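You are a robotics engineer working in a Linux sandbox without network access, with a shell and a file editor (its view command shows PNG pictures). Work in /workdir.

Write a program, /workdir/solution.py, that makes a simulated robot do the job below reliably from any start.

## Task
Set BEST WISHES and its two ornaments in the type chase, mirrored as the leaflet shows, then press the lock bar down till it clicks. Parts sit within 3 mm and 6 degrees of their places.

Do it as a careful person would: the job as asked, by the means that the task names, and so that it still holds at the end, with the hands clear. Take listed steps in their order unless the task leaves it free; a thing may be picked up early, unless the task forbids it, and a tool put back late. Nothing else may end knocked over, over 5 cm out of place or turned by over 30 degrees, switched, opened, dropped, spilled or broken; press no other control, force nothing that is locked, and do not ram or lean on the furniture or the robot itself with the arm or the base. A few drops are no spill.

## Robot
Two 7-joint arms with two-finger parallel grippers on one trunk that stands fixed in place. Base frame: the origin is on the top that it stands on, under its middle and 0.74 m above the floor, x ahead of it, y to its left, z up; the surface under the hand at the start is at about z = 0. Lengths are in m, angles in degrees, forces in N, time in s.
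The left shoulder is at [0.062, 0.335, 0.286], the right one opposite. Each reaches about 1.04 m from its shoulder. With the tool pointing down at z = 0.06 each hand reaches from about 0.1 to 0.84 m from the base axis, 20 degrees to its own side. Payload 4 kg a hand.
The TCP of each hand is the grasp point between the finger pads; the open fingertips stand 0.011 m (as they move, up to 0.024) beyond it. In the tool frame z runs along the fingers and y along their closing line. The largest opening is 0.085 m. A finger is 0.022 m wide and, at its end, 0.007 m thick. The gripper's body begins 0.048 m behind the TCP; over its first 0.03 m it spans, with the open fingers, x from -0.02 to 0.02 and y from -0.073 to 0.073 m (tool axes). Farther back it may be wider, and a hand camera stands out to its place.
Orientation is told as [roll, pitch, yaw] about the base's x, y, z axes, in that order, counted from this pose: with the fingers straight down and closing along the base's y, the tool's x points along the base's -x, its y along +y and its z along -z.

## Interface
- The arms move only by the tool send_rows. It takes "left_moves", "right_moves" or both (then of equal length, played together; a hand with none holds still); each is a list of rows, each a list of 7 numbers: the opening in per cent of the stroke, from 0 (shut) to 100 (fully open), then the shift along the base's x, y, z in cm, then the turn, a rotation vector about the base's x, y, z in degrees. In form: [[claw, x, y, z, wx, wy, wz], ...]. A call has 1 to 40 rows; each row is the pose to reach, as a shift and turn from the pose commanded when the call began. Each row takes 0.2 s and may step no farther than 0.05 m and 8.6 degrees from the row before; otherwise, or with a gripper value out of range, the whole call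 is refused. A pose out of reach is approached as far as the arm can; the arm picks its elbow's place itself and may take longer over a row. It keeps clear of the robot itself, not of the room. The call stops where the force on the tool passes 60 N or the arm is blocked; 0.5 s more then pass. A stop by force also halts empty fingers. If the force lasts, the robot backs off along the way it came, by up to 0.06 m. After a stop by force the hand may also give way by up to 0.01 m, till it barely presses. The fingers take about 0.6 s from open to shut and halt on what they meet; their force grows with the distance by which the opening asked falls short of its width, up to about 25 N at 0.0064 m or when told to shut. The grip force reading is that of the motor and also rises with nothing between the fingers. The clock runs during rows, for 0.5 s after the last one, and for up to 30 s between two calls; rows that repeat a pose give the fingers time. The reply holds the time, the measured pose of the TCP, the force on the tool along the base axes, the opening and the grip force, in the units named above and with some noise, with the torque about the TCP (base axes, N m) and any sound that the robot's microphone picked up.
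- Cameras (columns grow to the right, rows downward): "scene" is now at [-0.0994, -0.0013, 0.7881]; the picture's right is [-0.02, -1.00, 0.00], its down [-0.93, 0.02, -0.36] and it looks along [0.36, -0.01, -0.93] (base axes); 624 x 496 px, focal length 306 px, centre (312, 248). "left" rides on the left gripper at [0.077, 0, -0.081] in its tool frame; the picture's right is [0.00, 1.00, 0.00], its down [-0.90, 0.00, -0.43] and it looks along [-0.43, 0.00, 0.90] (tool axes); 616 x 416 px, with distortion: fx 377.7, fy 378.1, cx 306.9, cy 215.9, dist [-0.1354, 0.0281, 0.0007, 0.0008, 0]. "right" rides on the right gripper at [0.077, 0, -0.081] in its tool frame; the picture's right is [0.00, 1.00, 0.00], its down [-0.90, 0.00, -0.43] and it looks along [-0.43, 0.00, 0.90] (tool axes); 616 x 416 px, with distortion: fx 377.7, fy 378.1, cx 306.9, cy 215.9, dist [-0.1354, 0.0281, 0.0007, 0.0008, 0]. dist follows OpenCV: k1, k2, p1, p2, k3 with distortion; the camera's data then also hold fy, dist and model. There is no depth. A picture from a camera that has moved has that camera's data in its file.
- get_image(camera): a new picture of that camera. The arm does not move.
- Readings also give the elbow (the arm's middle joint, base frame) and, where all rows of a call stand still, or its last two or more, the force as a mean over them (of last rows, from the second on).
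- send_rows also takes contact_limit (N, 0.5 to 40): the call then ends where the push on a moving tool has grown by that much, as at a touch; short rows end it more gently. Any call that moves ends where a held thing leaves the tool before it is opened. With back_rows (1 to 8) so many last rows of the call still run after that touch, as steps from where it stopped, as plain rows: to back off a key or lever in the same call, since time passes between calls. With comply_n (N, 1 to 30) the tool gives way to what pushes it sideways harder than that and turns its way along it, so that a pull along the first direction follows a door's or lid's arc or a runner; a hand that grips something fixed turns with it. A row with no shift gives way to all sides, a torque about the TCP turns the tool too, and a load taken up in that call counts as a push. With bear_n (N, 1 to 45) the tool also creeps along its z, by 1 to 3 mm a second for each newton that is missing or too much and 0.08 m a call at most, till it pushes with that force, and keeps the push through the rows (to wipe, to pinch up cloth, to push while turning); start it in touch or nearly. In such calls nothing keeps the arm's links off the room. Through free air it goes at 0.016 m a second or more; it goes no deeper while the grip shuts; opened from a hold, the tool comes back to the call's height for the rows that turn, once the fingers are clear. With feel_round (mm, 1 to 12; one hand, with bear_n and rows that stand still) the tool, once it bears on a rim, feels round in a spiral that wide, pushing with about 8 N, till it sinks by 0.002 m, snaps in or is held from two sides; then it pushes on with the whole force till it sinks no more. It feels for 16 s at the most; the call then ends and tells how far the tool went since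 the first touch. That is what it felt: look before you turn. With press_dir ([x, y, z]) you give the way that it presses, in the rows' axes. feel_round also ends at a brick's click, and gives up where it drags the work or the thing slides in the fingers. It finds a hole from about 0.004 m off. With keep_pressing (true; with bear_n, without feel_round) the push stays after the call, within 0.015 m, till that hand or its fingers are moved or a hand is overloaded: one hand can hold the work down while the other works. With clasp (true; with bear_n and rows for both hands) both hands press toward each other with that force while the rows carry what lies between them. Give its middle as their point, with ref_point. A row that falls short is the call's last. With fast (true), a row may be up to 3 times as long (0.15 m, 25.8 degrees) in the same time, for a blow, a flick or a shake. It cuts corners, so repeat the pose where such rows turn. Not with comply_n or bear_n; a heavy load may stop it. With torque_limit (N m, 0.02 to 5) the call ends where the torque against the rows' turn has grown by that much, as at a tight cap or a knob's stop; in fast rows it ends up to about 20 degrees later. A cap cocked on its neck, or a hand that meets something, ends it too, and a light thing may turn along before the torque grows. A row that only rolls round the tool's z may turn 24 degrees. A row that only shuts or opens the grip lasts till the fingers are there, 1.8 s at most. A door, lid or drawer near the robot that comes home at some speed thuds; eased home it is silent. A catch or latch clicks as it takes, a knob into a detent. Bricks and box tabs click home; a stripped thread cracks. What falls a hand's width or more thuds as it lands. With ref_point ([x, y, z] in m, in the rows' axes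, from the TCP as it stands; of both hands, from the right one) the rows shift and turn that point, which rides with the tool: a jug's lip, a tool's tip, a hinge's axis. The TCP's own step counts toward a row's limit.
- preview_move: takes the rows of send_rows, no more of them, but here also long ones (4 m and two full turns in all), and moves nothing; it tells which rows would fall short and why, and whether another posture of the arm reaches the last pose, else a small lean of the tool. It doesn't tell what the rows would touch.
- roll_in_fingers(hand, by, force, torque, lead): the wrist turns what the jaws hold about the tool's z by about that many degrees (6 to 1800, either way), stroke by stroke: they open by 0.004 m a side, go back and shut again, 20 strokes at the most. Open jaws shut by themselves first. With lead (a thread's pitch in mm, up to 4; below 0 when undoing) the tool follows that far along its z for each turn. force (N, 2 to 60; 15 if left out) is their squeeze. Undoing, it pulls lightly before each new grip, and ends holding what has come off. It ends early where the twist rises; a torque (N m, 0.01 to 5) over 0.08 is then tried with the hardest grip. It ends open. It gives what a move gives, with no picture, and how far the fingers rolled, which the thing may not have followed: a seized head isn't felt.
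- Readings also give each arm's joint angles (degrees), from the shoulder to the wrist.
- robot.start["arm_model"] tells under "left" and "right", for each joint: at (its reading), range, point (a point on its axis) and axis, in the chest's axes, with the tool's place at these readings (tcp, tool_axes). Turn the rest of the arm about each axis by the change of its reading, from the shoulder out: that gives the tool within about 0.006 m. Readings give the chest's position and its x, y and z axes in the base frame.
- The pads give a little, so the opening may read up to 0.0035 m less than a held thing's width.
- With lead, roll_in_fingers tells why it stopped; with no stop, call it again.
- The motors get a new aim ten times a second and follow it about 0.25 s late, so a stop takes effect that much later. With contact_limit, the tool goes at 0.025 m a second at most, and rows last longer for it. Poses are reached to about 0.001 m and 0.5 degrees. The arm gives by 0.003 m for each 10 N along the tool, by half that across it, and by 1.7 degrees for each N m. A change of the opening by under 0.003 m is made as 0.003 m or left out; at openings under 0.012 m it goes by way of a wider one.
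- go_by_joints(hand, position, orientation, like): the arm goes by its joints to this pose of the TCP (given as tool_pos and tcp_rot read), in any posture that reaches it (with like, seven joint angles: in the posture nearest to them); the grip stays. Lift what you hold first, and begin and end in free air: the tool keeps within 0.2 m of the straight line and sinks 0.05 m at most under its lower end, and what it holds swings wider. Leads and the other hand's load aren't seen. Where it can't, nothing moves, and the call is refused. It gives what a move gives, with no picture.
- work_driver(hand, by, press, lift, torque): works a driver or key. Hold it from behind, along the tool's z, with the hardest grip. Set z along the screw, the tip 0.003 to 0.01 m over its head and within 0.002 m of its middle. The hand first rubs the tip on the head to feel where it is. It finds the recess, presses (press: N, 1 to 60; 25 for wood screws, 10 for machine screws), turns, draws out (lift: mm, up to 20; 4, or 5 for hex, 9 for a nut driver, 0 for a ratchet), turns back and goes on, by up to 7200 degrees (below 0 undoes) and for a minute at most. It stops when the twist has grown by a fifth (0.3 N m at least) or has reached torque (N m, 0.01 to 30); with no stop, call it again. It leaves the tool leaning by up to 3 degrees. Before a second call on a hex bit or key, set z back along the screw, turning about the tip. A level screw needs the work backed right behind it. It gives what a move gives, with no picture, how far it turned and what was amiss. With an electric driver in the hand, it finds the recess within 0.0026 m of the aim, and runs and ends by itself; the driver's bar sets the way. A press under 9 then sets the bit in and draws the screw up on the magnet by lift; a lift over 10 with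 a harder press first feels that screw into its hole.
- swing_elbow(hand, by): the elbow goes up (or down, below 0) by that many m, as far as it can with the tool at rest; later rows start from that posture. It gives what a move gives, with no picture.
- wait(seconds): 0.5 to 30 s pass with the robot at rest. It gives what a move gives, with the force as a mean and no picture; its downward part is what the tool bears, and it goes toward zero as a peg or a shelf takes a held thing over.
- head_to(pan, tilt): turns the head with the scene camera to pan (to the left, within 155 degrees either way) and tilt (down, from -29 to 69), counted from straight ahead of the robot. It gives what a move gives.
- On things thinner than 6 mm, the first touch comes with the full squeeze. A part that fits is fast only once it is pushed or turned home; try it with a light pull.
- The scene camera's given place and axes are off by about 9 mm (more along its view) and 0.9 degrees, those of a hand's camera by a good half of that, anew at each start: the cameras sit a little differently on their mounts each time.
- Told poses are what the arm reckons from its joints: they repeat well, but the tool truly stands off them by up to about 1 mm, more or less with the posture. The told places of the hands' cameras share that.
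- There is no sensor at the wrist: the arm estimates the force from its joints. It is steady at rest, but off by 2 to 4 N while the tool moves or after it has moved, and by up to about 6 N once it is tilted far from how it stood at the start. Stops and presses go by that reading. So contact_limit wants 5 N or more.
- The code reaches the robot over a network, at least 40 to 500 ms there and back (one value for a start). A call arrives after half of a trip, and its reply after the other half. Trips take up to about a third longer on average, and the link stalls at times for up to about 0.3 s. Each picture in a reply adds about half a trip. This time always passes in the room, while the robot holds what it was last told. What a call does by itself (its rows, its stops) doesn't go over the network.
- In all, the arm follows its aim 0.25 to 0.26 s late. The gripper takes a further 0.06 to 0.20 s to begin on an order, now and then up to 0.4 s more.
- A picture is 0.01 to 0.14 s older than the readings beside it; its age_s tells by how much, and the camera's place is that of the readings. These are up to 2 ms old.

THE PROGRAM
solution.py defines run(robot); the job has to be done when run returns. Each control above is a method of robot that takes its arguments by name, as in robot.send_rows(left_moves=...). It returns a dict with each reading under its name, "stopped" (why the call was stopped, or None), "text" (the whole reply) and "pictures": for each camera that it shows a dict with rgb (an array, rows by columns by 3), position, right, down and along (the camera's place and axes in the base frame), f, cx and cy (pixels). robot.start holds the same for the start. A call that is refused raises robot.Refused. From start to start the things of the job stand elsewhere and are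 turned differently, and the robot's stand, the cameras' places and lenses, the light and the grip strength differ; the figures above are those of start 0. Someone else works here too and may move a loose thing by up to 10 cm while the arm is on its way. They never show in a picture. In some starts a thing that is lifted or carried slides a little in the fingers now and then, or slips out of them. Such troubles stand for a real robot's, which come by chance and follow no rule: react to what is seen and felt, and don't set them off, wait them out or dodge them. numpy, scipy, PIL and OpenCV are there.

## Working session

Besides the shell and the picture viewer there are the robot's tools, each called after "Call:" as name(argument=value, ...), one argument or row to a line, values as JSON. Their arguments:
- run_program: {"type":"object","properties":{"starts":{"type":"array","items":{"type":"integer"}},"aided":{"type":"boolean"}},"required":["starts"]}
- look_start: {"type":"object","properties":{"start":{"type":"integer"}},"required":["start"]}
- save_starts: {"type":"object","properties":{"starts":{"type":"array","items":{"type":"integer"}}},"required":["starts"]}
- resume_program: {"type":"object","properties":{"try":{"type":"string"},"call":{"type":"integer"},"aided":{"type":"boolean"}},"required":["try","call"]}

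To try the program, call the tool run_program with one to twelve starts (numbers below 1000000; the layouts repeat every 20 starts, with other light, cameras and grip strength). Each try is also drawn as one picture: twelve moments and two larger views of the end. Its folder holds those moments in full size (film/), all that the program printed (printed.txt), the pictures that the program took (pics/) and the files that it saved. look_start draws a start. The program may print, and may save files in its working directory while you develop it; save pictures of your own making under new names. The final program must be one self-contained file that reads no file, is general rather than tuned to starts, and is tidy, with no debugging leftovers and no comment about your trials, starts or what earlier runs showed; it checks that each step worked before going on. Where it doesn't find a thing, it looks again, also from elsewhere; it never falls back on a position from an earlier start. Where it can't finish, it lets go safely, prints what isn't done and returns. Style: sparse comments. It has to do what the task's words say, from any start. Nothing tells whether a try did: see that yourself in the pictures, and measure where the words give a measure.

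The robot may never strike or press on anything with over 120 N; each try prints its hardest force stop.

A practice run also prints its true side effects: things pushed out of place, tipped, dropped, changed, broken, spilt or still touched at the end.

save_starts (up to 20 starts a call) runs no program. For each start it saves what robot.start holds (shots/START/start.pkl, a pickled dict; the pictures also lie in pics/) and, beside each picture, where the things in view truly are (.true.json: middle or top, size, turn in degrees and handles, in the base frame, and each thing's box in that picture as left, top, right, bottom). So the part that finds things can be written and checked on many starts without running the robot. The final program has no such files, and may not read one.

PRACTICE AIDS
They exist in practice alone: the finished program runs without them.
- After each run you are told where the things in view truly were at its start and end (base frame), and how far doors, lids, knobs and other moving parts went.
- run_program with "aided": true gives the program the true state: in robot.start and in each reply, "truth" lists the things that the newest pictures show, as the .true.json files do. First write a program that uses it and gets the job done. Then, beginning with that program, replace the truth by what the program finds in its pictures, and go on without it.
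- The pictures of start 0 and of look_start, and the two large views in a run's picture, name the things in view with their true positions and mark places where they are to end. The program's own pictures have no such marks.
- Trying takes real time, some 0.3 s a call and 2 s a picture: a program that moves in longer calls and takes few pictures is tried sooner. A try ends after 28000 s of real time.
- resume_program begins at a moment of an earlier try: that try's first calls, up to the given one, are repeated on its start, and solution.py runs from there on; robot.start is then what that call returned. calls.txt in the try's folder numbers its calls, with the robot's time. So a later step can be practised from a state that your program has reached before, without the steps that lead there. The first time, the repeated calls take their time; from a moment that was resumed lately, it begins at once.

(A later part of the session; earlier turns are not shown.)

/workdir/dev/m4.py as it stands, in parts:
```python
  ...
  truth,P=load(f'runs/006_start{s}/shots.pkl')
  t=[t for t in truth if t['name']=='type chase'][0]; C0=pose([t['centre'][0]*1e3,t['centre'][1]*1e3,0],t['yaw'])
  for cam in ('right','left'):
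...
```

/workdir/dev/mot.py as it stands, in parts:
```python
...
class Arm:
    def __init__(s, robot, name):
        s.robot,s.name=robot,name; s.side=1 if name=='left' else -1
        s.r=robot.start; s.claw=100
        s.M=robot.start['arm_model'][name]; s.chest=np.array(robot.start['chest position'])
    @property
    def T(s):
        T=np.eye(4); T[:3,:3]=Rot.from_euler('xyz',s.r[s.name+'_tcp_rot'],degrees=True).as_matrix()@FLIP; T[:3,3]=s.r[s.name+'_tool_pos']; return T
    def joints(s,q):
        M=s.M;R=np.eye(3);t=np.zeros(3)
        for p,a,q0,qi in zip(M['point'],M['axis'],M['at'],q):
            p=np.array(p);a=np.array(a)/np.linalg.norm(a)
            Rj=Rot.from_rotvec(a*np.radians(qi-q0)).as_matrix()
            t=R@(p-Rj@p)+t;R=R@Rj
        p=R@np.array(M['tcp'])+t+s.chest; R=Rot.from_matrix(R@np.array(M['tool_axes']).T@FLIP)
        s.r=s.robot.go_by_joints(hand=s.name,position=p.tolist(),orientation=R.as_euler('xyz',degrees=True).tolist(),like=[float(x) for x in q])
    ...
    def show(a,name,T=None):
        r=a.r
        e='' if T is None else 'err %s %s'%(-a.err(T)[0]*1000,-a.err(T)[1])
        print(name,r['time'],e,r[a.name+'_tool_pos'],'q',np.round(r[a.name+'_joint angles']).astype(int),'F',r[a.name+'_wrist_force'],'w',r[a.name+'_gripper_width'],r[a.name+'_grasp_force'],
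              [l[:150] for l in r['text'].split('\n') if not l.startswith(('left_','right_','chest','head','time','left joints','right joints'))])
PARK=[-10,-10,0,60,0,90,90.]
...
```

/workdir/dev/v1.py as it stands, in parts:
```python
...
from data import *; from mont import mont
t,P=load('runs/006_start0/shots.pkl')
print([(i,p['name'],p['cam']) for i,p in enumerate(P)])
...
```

View /workdir/pics/o.png

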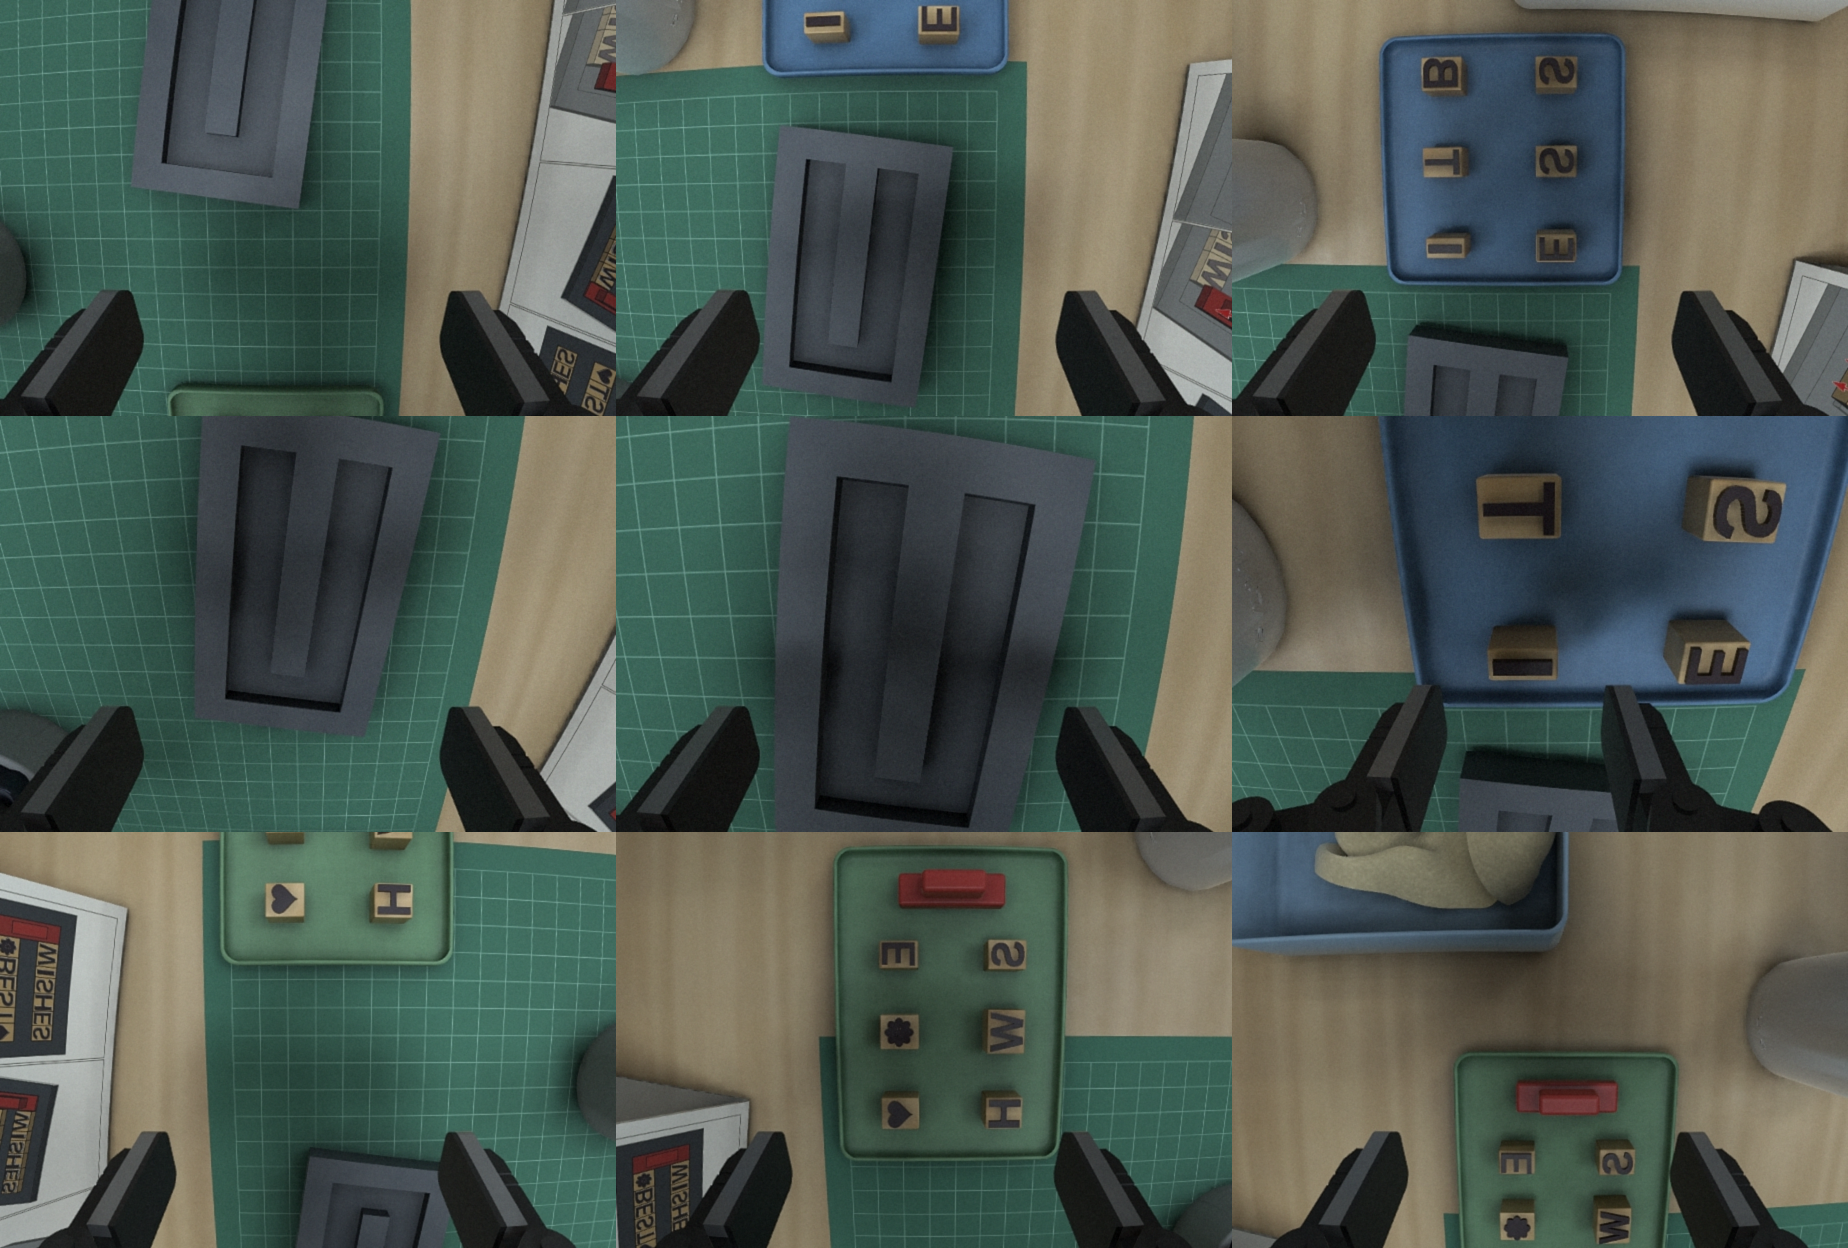

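View /workdir/start0/pics/000_scene.png

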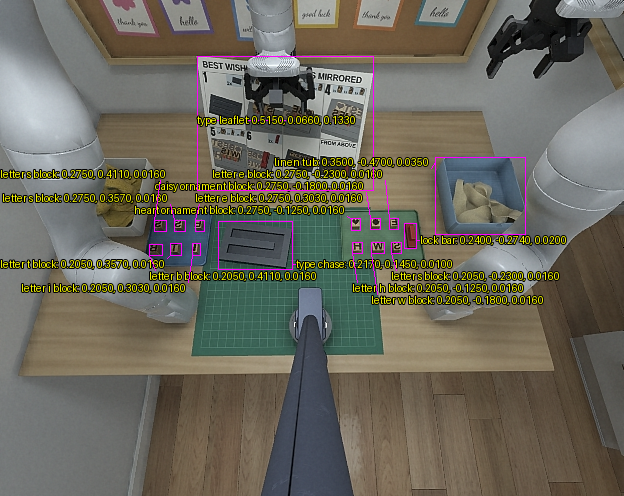

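```bash
cd /workdir; cp solution.py dev/collect.py; cat > solution.py <<'E'
import numpy as np, cv2, pickle
from scipy.spatial.transform import Rotation as Rot
np.set_printoptions(precision=1,suppress=True,linewidth=200)
LOG=open('log.txt','w')
def log(*a): print(*a,file=LOG,flush=True)
inv=np.linalg.inv
FLIP=np.diag([-1.,1,-1])
def pose(x=0,y=0,z=0,yaw=0.):
    T=np.eye(4); T[:3,:3]=Rot.from_euler('z',yaw,degrees=True).as_matrix(); T[:3,3]=x,y,z; return T
def tool(side,xyz,lean):
    s,c=np.sin(np.radians(lean)),np.cos(np.radians(lean))
    z=np.array([-s,0,-c]); x=side*np.array([c,0,-s])
    T=np.eye(4); T[:3,:3]=np.c_[x,np.cross(z,x),z]; T[:3,3]=xyz; return T
def tip(w): return 11+np.sqrt(56.7**2-(w/2-5.5)**2)-43
class Arm:
    def __init__(s, robot, name):
        s.robot,s.name=robot,name; s.side=1 if name=='left' else -1
        s.r=robot.start; s.claw=100
        s.M=robot.start['arm_model'][name]; s.chest=np.array(robot.start['chest position'])
        s.shoulder=np.array([62,335*s.side,286.])
    @property
    def T(s):
        T=np.eye(4); T[:3,:3]=Rot.from_euler('xyz',s.r[s.name+'_tcp_rot'],degrees=True).as_matrix()@FLIP; T[:3,3]=np.array(s.r[s.name+'_tool_pos'])*1e3; return T
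    @property
    def w(s): return s.r[s.name+'_gripper_width']*1e3
    def reaches(s,T): return 262<np.linalg.norm(T[:3,3]-309.5*T[:3,2]-s.shoulder)<715
    def joints(s,q):
        M=s.M;R=np.eye(3);t=np.zeros(3)
        for p,a,q0,qi in zip(M['point'],M['axis'],M['at'],q):
            p=np.array(p);a=np.array(a)/np.linalg.norm(a)
            Rj=Rot.from_rotvec(a*np.radians(qi-q0)).as_matrix()
            t=R@(p-Rj@p)+t;R=R@Rj
        p=R@np.array(M['tcp'])+t+s.chest; R=Rot.from_matrix(R@np.array(M['tool_axes']).T@FLIP)
        s.r=s.robot.go_by_joints(hand=s.name,position=p.tolist(),orientation=R.as_euler('xyz',degrees=True).tolist(),like=[float(x) for x in q])
    def err(s,T):
        return T[:3,3]-s.T[:3,3], Rot.from_matrix(T[:3,:3]@s.T[:3,:3].T).as_rotvec(degrees=True)
    def send(s,rows,**kw):
        s.r=s.robot.send_rows(**{s.name+'_moves':[[float(s.claw),*(np.array(d)/10).tolist(),*np.array(w,float).tolist()] for d,w in rows]},**kw)
    def move(s,T,opening=None,step=40,hold=1,name='',**kw):
        if opening is not None: s.claw=min(100,opening/.85)
        d,w=s.err(T)
        n=int(max(1,np.ceil(np.linalg.norm(d)/step),np.ceil(np.linalg.norm(w)/8)))
        s.send([(d*k/n,w*k/n) for k in range(1,n+1)]+[(d,w)]*hold,**kw)
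        s.show(name,T)
    def grip(s,opening):
        s.claw=min(100,opening/.85); s.send([((0,0,0),(0,0,0))]); s.show('grip')
    def show(a,name,T=None):
        r=a.r
        e='' if T is None else 'err %s %s'%(-a.err(T)[0],-a.err(T)[1])
        log('  ',name,r['time'],e,a.T[:3,3],'F',r[a.name+'_wrist_force'],'w',round(a.w,1),r[a.name+'_grasp_force'],
              [l[:200] for l in r['text'].split('\n') if not l.startswith(('left_','right_','chest','head','time','left joints','right joints'))])
PARK=[-10,-10,0,60,0,90,90.]
READY=[60,28,0,82,0,70,30]
WIDTH={'heart':22.2,'daisy':22.3,'t':18,'s':18.8,'e':17.6,'b':20.2,'h':22,'i':12.9,'w':29}
def kind(n): return 'bar' if 'bar' in n else n.split()[1] if 'letter' in n else n.split()[0]
def up(T,h): return pose(z=h)@T
def grasp(arm,k,lean):
    s,c=np.sin(np.radians(lean)),np.cos(np.radians(lean))
    if k=='bar': x,z,t=0,17+11*abs(s),tip(39.4)
    else: x,z,t=max(0,13-WIDTH[k]/2),11.5+11*abs(s),tip(25)
    return tool(arm.side,[x+t*s,0,z+t*c],lean)
def run(robot):
    def P(t): return pose(t['centre'][0]*1e3,t['centre'][1]*1e3,t['foot_top_z'][0]*1e3,t['yaw'])
    truth=robot.start['truth']
    C=P([t for t in truth if t['name']=='type chase'][0])
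    L, R = Arm(robot,'left'), Arm(robot,'right')
    shots = []
    def shot(a, name):
        r = robot.get_image(camera=a.name); r['T']=a.T; r['w']=a.w
        shots.append((name, r)); return r['truth']
    T=L.T; T[:3,3]=[330,T[1,3],360]; L.move(T)
    L.joints(PARK); R.joints(PARK)
    r=robot.get_image(camera='scene'); shots.append(('scene',r))
    parts=[t for t in truth if 'block' in t['name'] or 'bar' in t['name']]
    cur=None
    try:
      for row,y in ((['heart','t','s','e','b','daisy'],22.95),(['s','e','h','s','i','w'],-22.95),(['bar'],0)):
        edge=-71
        for k in row:
            t=[t for t in parts if kind(t['name'])==k][0]; parts.remove(t); B=P(t)
            goal=C@(pose(61,0,10) if k=='bar' else pose(edge+WIDTH[k]/2,y,10))
            _,A,lean=min(((abs(l),A,l) for A in (L,R) for l in range(-20,21) if all(A.reaches(up(X@grasp(A,k,l),h)) for X in (B,goal) for h in (0,45))),key=lambda c:c[0])
            log(k,A.name,lean,B[:3,3]); G=grasp(A,k,lean)
            if A is not cur:
                if cur: cur.move(up(cur.T,60)); cur.joints(READY); cur.joints(PARK)
                A.joints(READY); cur=A
            w=39.4 if k=='bar' else 25
            A.move(up(B@G,38)@pose(-25),w+18,name='hover'); tr=shot(A,'look '+k)
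            t2=min([u for u in tr if u['name']==t['name']],key=lambda u:np.linalg.norm(np.subtract(u['centre'],t['centre'])),default=None)
            if t2 is None or np.linalg.norm(np.subtract(t2['centre'],t['centre']))>.002: print('MOVED',k,t,t2); log('MOVED',t,t2)
            if t2: B=P(t2)
            A.move(up(B@G,25),name='above'); A.move(B@G,step=15,name='down'); A.grip(0)
            A.move(up(B@G,38),step=20,name='lift'); shot(A,'held '+k)
            gap=0 if k=='bar' else 8 if k not in('daisy','w') else 6
            A.move(up(goal@pose(gap)@G,32),name='carry'); tr=shot(A,'over '+k)
            for u in tr:
                if u['name']==t['name'] and u['foot_top_z'][0]>.03: log('   held',(inv(A.T@inv(G))@P(u))[:3,3],u['yaw'],u['tilt'])
                if u['name']=='type chase':
                    log('   chase',u['centre'],u['yaw']); goal=P(u)@inv(C)@goal; C=P(u)
            if A.w<w-5: print('LOST',k,[u for u in tr if u['name']==t['name']]); return
            A.move(up(goal@pose(gap)@G,13),name='pre'); shot(A,'pre '+k)
            A.move(up(goal@pose(gap)@G,-.5),step=5,contact_limit=6,name='insert'); shot(A,'in '+k)
            if k=='bar':
                A.send([((0,0,0),(0,0,0))]*5,bear_n=15); A.show('bear15')
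                shot(A,'b15')
                A.send([((0,0,0),(0,0,0))]*5,bear_n=30); A.show('bear30')
                shot(A,'b30')
            else:
                A.move(up(goal@pose(-1)@G,.5),step=5,contact_limit=8,name='slide'); shot(A,'slid '+k)
                edge+=WIDTH[k]
            A.grip(w+9); A.move(up(A.T,35),step=20,name='leave'); tr=shot(A,'done '+k)
            for u in tr:
                if u['name']==t['name'] and np.linalg.norm(P(u)[:3,3]-goal[:3,3])<15: log('   placed',(inv(goal)@P(u))[:3,3],u['yaw'],u['tilt'])
    finally:
        pickle.dump((truth,shots), open('shots.pkl','wb'))
E
```

```text
(no output)
```

Call:
run_program(
  starts=[0],
  aided=true,
)

```text
start 0: the program ran to its end; ended at 318 s after 261 calls; force stops 0; side effects: none; picture: runs/007_start0/film.png
truly, at the start (base frame, m): type chase middle [0.217, 0.145, 0.01], turned -98.0 degrees; heart ornament block middle [0.275, -0.125, 0.016], turned -90.0 degrees; letter t block middle [0.205, 0.357, 0.016], turned -90.0 degrees; letter s block middle [0.205, -0.23, 0.016], turned -90.0 degrees; letter e block middle [0.275, 0.303, 0.016], turned -90.0 degrees; letter b block middle [0.205, 0.411, 0.016], turned -90.0 degrees; daisy ornament block middle [0.275, -0.18, 0.016], turned -90.0 degrees; letter s block middle [0.275, 0.357, 0.016], turned -90.0 degrees; letter e block middle [0.275, -0.23, 0.016], turned -90.0 degrees; letter h block middle [0.205, -0.125, 0.016], turned -90.0 degrees; letter s block middle [0.275, 0.411, 0.016], turned -90.0 degrees; letter i block middle [0.205, 0.303, 0.016], turned -90.0 degrees; letter w block middle [0.205, -0.18, 0.016], turned -90.0 degrees; lock bar middle [0.24, -0.274, 0.02], turned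 -90.0 degrees; type leaflet middle [0.515, 0.066, 0.133], turned -98.0 degrees; linen tub middle [0.35, -0.47, 0.035], turned -90.0 degrees
truly, at the end (base frame, m): type chase middle [0.217, 0.145, 0.01], turned -98.0 degrees; heart ornament block middle [0.249, 0.201, 0.022], turned -98.0 degrees; letter t block middle [0.246, 0.181, 0.022], turned -98.0 degrees; letter s block middle [0.243, 0.163, 0.022], turned -98.0 degrees; letter e block middle [0.24, 0.145, 0.022], turned -98.0 degrees; letter b block middle [0.238, 0.126, 0.022], turned -98.0 degrees; daisy ornament block middle [0.235, 0.105, 0.022], turned -98.0 degrees; letter s block middle [0.203, 0.209, 0.022], turned -98.0 degrees; letter e block middle [0.2, 0.191, 0.022], turned -98.0 degrees; letter h block middle [0.198, 0.171, 0.022], turned -98.0 degrees; letter s block middle [0.195, 0.151, 0.022], turned -98.0 degrees; letter i block middle [0.193, 0.135, 0.022], turned -98.0 degrees; letter w block middle [0.189, 0.114, 0.022], turned -98.0 degrees; lock bar middle [0.209, 0.084, 0.026], turned -98.0 degrees; blue type tray middle [0.24, 0.357, 0.006], turned -90.0 degrees; green type tray middle [0.24, -0.195, 0.006], turned -90.0 degrees
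```

```bash
cd /workdir; grep -v -E "hover|above|down|lift|carry|leave" runs/007_start0/log.txt | cut -c1-260
```

```text
    1.8 err [-0.4  0.7  0.1] [-0.1 -0.1 -0. ] [329.6  60.2 360.1] F [-0.2, 0.4, -0.6] w 85.3 0.2 []
heart right 0 [ 275. -125.    4.]
   grip 28.8  [ 275.1 -126.7   40.3] F [1.1, -0.3, 2.8] w 24.8 24.8 []
   chase [0.217, 0.145, 0.01] -98.0
   held [ 0.9  0.2 -1.1] -98.0 0
   pre 34.2 err [ 1.  -0.3 -0.2] [-0.3  0.1  0.2] [247.7 191.   58.6] F [-0.3, -1.1, 1.8] w 24.8 24.5 []
   insert 36.0 err [-0.6 -0.2  0.9] [ 0.2  0.2 -0.3] [246.1 191.1  46.2] F [0.0, -1.2, 5.3] w 24.8 24.7 []
   slide 37.5 err [-0.  -0.7  0.1] [-0.  -0.1  0.1] [247.9 199.5  46.4] F [0.7, -3.7, 4.6] w 24.8 24.4 []
   grip 39.2  [247.9 199.4  46.3] F [1.1, -0.6, 0.8] w 34.1 0.1 []
   placed [-0.   0.9  0. ] -98.0 0
t right 0 [205. 357.   4.]
   grip 47.7  [205.  353.8  39.7] F [1.1, -1.1, 3.8] w 24.8 24.6 []
   chase [0.217, 0.145, 0.01] -98.0
   held [ 0.2 -0.3  0.6] -98.0 0
   pre 52.4 err [-0.5  0.1 -0.5] [ 0.1 -0.  -0.1] [243.1 169.4  58.3] F [0.8, -0.5, 0.6] w 24.8 24.5 []
   insert 54.1 err [-0.3 -0.3  0.2] [-0.3  0.   0.3] [243.3 169.   45.5] F [1.0, 0.1, -1.6] w 24.8 24.8 []
   slide 55.6 err [ 0.3 -0.1 -0.5] [ 0.1  0.2 -0.2] [245.1 178.1  45.8] F [0.6, -3.9, 0.7] w 24.8 24.8 []
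   grip 57.1  [245.2 179.1  46.6] F [0.3, -1.1, -0.3] w 34.1 0.1 []
   placed [0.1 0.8 0. ] -98.0 0
s left 1 [ 205. -230.    4.]
    59.9 err [ 0.5 -0.3  0.5] [-0. -0. -0.] [245.4 178.1 141.6] F [-0.1, -0.5, -0.4] w 34.1 0.0 []
   grip 75.7  [ 204.8 -234.5   40.3] F [0.1, -0.4, 0.2] w 24.8 24.5 []
   chase [0.217, 0.145, 0.01] -98.0
   held [-0.2  0.2 -0.8] -98.0 0
   pre 81.5 err [ 0.2  0.1 -0.5] [-0.1 -0.2 -0.1] [241.2 151.2  58.5] F [0.2, -0.9, -0.3] w 24.8 25.2 []
   insert 83.4 err [ 0.7 -0.1  0.8] [-0.1 -0.2 -0.1] [241.7 151.   46.3] F [0.1, -0.9, -0.3] w 24.8 24.9 ["stopped in row 4 (left hand): the force on the tool changed by as much as was asked; the commanded pose now lies on the row's line, as far along as the t
   slide 84.9 err [-0.4 -1.  -0.1] [-0.2 -0.3 -0.1] [241.9 159.   46.4] F [-2.1, -3.3, -1.1] w 24.8 24.9 []
   grip 86.2  [241.8 159.9  46.5] F [-1.6, -0.6, -0.9] w 34.1 0.0 []
   placed [ 0.1 -0.7  0. ] -98.0 0
e right 0 [275. 303.   4.]
    89.1 err [-0.3 -0.1 -0.2] [-0. -0. -0.] [241.9 159.8 141.4] F [0.1, 0.4, -1.1] w 34.1 0.0 []
   grip 106.2  [274.5 298.6  39.6] F [1.9, -0.9, 0.5] w 24.8 25.0 []
   chase [0.217, 0.145, 0.01] -98.0
   held [-0.3  0.3 -0.1] -98.0 0
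   pre 110.8 err [-0.1  0.1  0. ] [-0.4  0.1  0.1] [238.4 133.   58.8] F [1.3, -2.0, -0.1] w 24.8 25.1 []
   insert 112.5 err [0.5 0.4 0.5] [ 0.2  0.1 -0.4] [239.  133.3  45.8] F [1.8, -0.2, 2.5] w 24.8 24.5 []
   slide 114.0 err [-0.3 -1.1 -0.7] [-0.1  0.1  0.1] [239.4 140.7  45.6] F [1.0, -3.6, 1.4] w 24.8 25.0 []
   grip 115.5  [239.6 141.8  45.7] F [1.7, -1.6, 0.2] w 34.1 0.0 []
   placed [-0.  -0.2  0. ] -98.0 0
b right 9 [205. 411.   4.]
   grip 123.2  [205.  403.9  41.5] F [0.9, -1.7, 0.4] w 24.8 25.0 []
   chase [0.217, 0.145, 0.01] -98.0
   held [ 0.4  0.3 -0.1] -98.0 1
   pre 128.6 err [0.2 0.6 0.3] [0.2 0.1 0.2] [235.7 112.3  60.5] F [2.5, 0.1, 1.9] w 24.8 24.8 []
   insert 130.3 err [-0.1 -0.   0.6] [ 0.2  0.1 -0.3] [235.4 111.7  47.3] F [2.0, -0.7, 2.5] w 24.8 24.8 []
   slide 131.8 err [-0.2 -0.1 -0.3] [-0.4  0.2  0.2] [236.5 120.5  47.4] F [-0.5, -2.4, 1.7] w 24.8 24.7 []
   grip 133.1  [236.7 120.6  47.4] F [-0.1, -0.9, 0.4] w 34.1 0.0 []
   placed [0.2 0.5 0. ] -98.0 0
daisy left 0 [ 275. -180.    4.]
    136.0 err [ 0.2  0.4 -0.1] [-0. -0. -0.] [236.6 120.7 141.9] F [0.8, -1.6, 2.4] w 34.1 0.0 []
   grip 152.1  [ 274.8 -181.8   39.9] F [0.7, 0.1, -0.3] w 24.8 24.4 []
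   chase [0.217, 0.145, 0.01] -98.0
   held [ 0.6 -0.   0.6] -98.0 0
   pre 157.3 err [-0.5 -0.2  0.1] [ 0.   0.1 -0.3] [233.   97.2  58.9] F [0.5, -0.4, -1.2] w 24.8 24.8 []
   insert 159.1 err [ 0.4 -0.3  0.6] [-0.  -0.3 -0.3] [233.9  97.1  45.9] F [-0.1, 0.3, -1.4] w 24.8 24.9 []
   slide 160.6 err [ 0.3  0.  -0.2] [-0.2  0.1  0.2] [234.8 104.4  46.1] F [-0.5, -2.0, -0.9] w 24.8 25.1 []
   grip 162.1  [234.7 104.6  46. ] F [0.2, 0.1, -0.5] w 34.1 0.0 []
   placed [0.2 0.4 0. ] -98.0 0
s right 3 [275. 357.   4.]
    165.0 err [-0.7 -0.4 -0. ] [-0. -0. -0.] [234.7 105.  141.1] F [0.4, 0.1, -1.5] w 34.1 0.1 []
   grip 182.6  [275.9 352.   40.6] F [1.2, -0.1, 1.8] w 25.1 24.9 []
   chase [0.217, 0.145, 0.01] -98.0
   held [-1.4  0.4 -0.3] -97.0 0
   pre 187.4 err [-0.3  0.5 -0.4] [-0.2  0.  -0.3] [200.8 196.9  58.9] F [1.2, -2.1, 2.6] w 25.1 25.2 []
   insert 189.2 err [-0.2 -0.2  0.7] [-0.2  0.   0.2] [200.9 196.2  46.5] F [1.5, -1.6, 0.3] w 25.1 25.1 []
   slide 190.7 err [-0.2 -2.2 -0.3] [-0.1  0.1  0.2] [202.1 203.2  46.5] F [0.7, -5.0, 1.4] w 25.1 25.2 []
   grip 192.6  [202.2 203.2  46.4] F [2.2, -1.2, -0.5] w 34.1 0.1 []
   placed [0.2 0.2 0. ] -97.0 0
e right -7 [ 275. -230.    4.]
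   grip 201.7  [ 273.7 -231.3   42.3] F [1.1, -0.1, 3.7] w 24.8 24.8 []
   chase [0.217, 0.145, 0.01] -98.0
   held [ 0.1  0.3 -1.5] -98.0 1
   pre 207.6 err [ 0.1 -0.8 -0.8] [ 0.1 -0.  -0.1] [199.1 181.2  59.1] F [1.7, -1.1, 1.0] w 24.8 24.4 []
   insert 209.3 err [-0.   0.6  1.8] [ 0.2 -0.1 -0.1] [199.  182.6  48.2] F [1.1, -0.4, 4.5] w 24.8 24.8 []
   slide 210.8 err [-0.8 -1.4  0.7] [-0.  -0.1 -0.1] [199.5 189.5  48.1] F [-0.2, -3.4, 5.1] w 24.8 24.7 []
   grip 212.5  [199.5 189.2  48.1] F [0.1, -0.9, 0.7] w 34.1 0.1 []
   placed [ 0.2 -0.3  0. ] -98.0 0
h right -1 [ 205. -125.    4.]
   grip 221.1  [ 204.7 -127.2   40.6] F [1.9, -0.3, 1.1] w 24.8 25.0 []
   chase [0.217, 0.145, 0.01] -98.0
   held [ 0.  -0.1 -0.7] -98.0 0
   pre 226.4 err [ 0.7 -0.3  0.3] [0.  0.1 0.2] [196.9 161.8  59.3] F [0.9, -0.7, 0.9] w 24.8 24.8 []
   insert 228.2 err [-0.7  0.   1.2] [ 0.   0.2 -0.3] [195.5 162.1  46.7] F [1.9, -0.2, 2.8] w 24.8 24.9 ["stopped in row 4 (right hand): the force on the tool changed by as much as was asked; the commanded pose now lies on the row's line, as far along as the 
   slide 229.7 err [ 0.1 -1.1  0.3] [-0.3  0.2 -0.2] [197.6 169.9  46.8] F [0.2, -4.5, 1.8] w 24.8 24.6 []
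   grip 231.6  [197.5 170.   46.8] F [0.8, -0.9, -0.5] w 34.1 0.0 []
   placed [0.5 0.5 0. ] -98.0 0
s right 12 [275. 411.   4.]
   grip 239.0  [275.  402.9  41.8] F [2.6, -2.1, 0.7] w 24.8 25.3 []
   chase [0.217, 0.145, 0.01] -98.0
   held [ 0.3  0.1 -0.3] -98.0 0
   pre 244.2 err [-0.1  0.3  0.3] [0.1 0.1 0.2] [192.3 135.2  60.8] F [1.6, -0.6, 1.7] w 24.8 24.9 []
   insert 246.0 err [-0.3  0.3  0.9] [ 0.1  0.1 -0.4] [192.1 135.2  47.9] F [2.3, -1.1, 4.2] w 24.8 25.0 []
   slide 247.5 err [ 0.1 -0.9 -0. ] [-0.3  0.   0.2] [193.8 142.9  48. ] F [1.6, -1.6, 3.2] w 24.8 24.6 []
   grip 248.8  [193.5 143.1  46.6] F [1.4, 0.5, 0.2] w 34.1 0.1 []
   placed [0.3 0.3 0. ] -98.0 0
i right 0 [205. 303.   4.]
   grip 256.1  [205.3 296.   40.2] F [1.3, -0.9, 3.1] w 24.8 24.9 []
   chase [0.217, 0.145, 0.01] -98.0
   held [-0.3  0.8  0.2] -98.0 0
   pre 260.8 err [-0.1  0.7 -0.3] [-0.3 -0.1 -0.3] [190.4 122.   58.5] F [3.2, -1.1, -0.9] w 24.8 24.7 []
   insert 262.7 err [ 0.1 -0.1  0.7] [ 0.3  0.4 -0.5] [190.6 121.2  46. ] F [0.8, -0.4, 1.5] w 24.8 24.7 ["stopped in row 4 (right hand): the force on the tool changed by as much as was asked; the commanded pose now lies on the row's line, as far along as the 
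   slide 264.3 err [ 0.1 -1.4 -0.2] [-0.2  0.   0.1] [191.8 128.8  46.1] F [-0.3, -3.2, 3.5] w 24.8 25.1 []
   grip 265.7  [192.  130.5  46.2] F [1.0, 0.2, 0.9] w 34.1 0.0 []
   placed [0.6 0.6 0. ] -98.0 0
w left 0 [ 205. -180.    4.]
    268.5 err [ 0.6 -0.1 -0. ] [-0. -0. -0.] [192.2 130.3 141.5] F [3.8, -0.9, -0.2] w 34.1 0.1 []
   grip 284.5  [ 204.9 -180.2   40.1] F [0.6, 0.7, -0.2] w 24.8 24.3 []
   chase [0.217, 0.145, 0.01] -98.0
   held [ 0.4  0.5 -0.7] -98.0 1
   pre 289.8 err [ 0.6  0.3 -0.2] [-0.2  0.1 -0.2] [189.4 109.3  58.6] F [0.0, -0.2, 0.0] w 24.8 24.2 []
   insert 291.7 err [-0.2 -1.   1. ] [-0.2  0.1  0.3] [188.6 108.   46.3] F [0.5, 0.4, 0.4] w 24.8 24.9 ["stopped in row 4 (left hand): the force on the tool changed by as much as was asked; the commanded pose now lies on the row's line, as far along as the to
   slide 293.2 err [-0.  -0.8  0.1] [-0.1  0.1  0.3] [189.7 115.1  46.4] F [0.6, -2.3, 0.1] w 24.8 24.6 []
   grip 294.5  [189.6 116.2  46.5] F [1.0, 0.3, -0.1] w 34.1 0.0 []
   placed [ 1.  -0.5  0. ] -98.0 0
bar left 0 [ 240. -274.    4.]
   grip 303.2  [ 240.4 -273.3   44.7] F [1.5, 0.0, -0.7] w 40.0 25.3 []
   chase [0.217, 0.145, 0.01] -98.0
   held [ 1.2 -0.2 -0.6] -98.0 0
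   pre 308.9 err [ 0.3 -0.3 -0.4] [ 0.1 -0.   0.2] [208.8  84.3  62.5] F [0.5, -0.6, -1.1] w 40.0 24.9 []
   insert 310.7 err [ 0.3 -0.3  2.4] [-0.  -0.  -0.3] [208.8  84.3  51.8] F [0.2, -0.9, 1.1] w 40.0 25.4 ["stopped in row 4 (left hand): the force on the tool changed by as much as was asked; the commanded pose now lies on the row's line, as far along as the t
   bear15 312.6  [208.6  84.6  50.9] F [-0.9, 1.0, 13.6] w 40.0 24.8 ['heard: snap']
   bear30 314.5  [208.7  84.3  49.3] F [-2.5, 2.9, 28.2] w 40.0 24.4 []
   grip 316.2  [208.7  84.3  49.2] F [-0.1, -1.4, -0.8] w 48.7 0.1 []
   placed [0.5 0.6 0. ] -98.0 0
```

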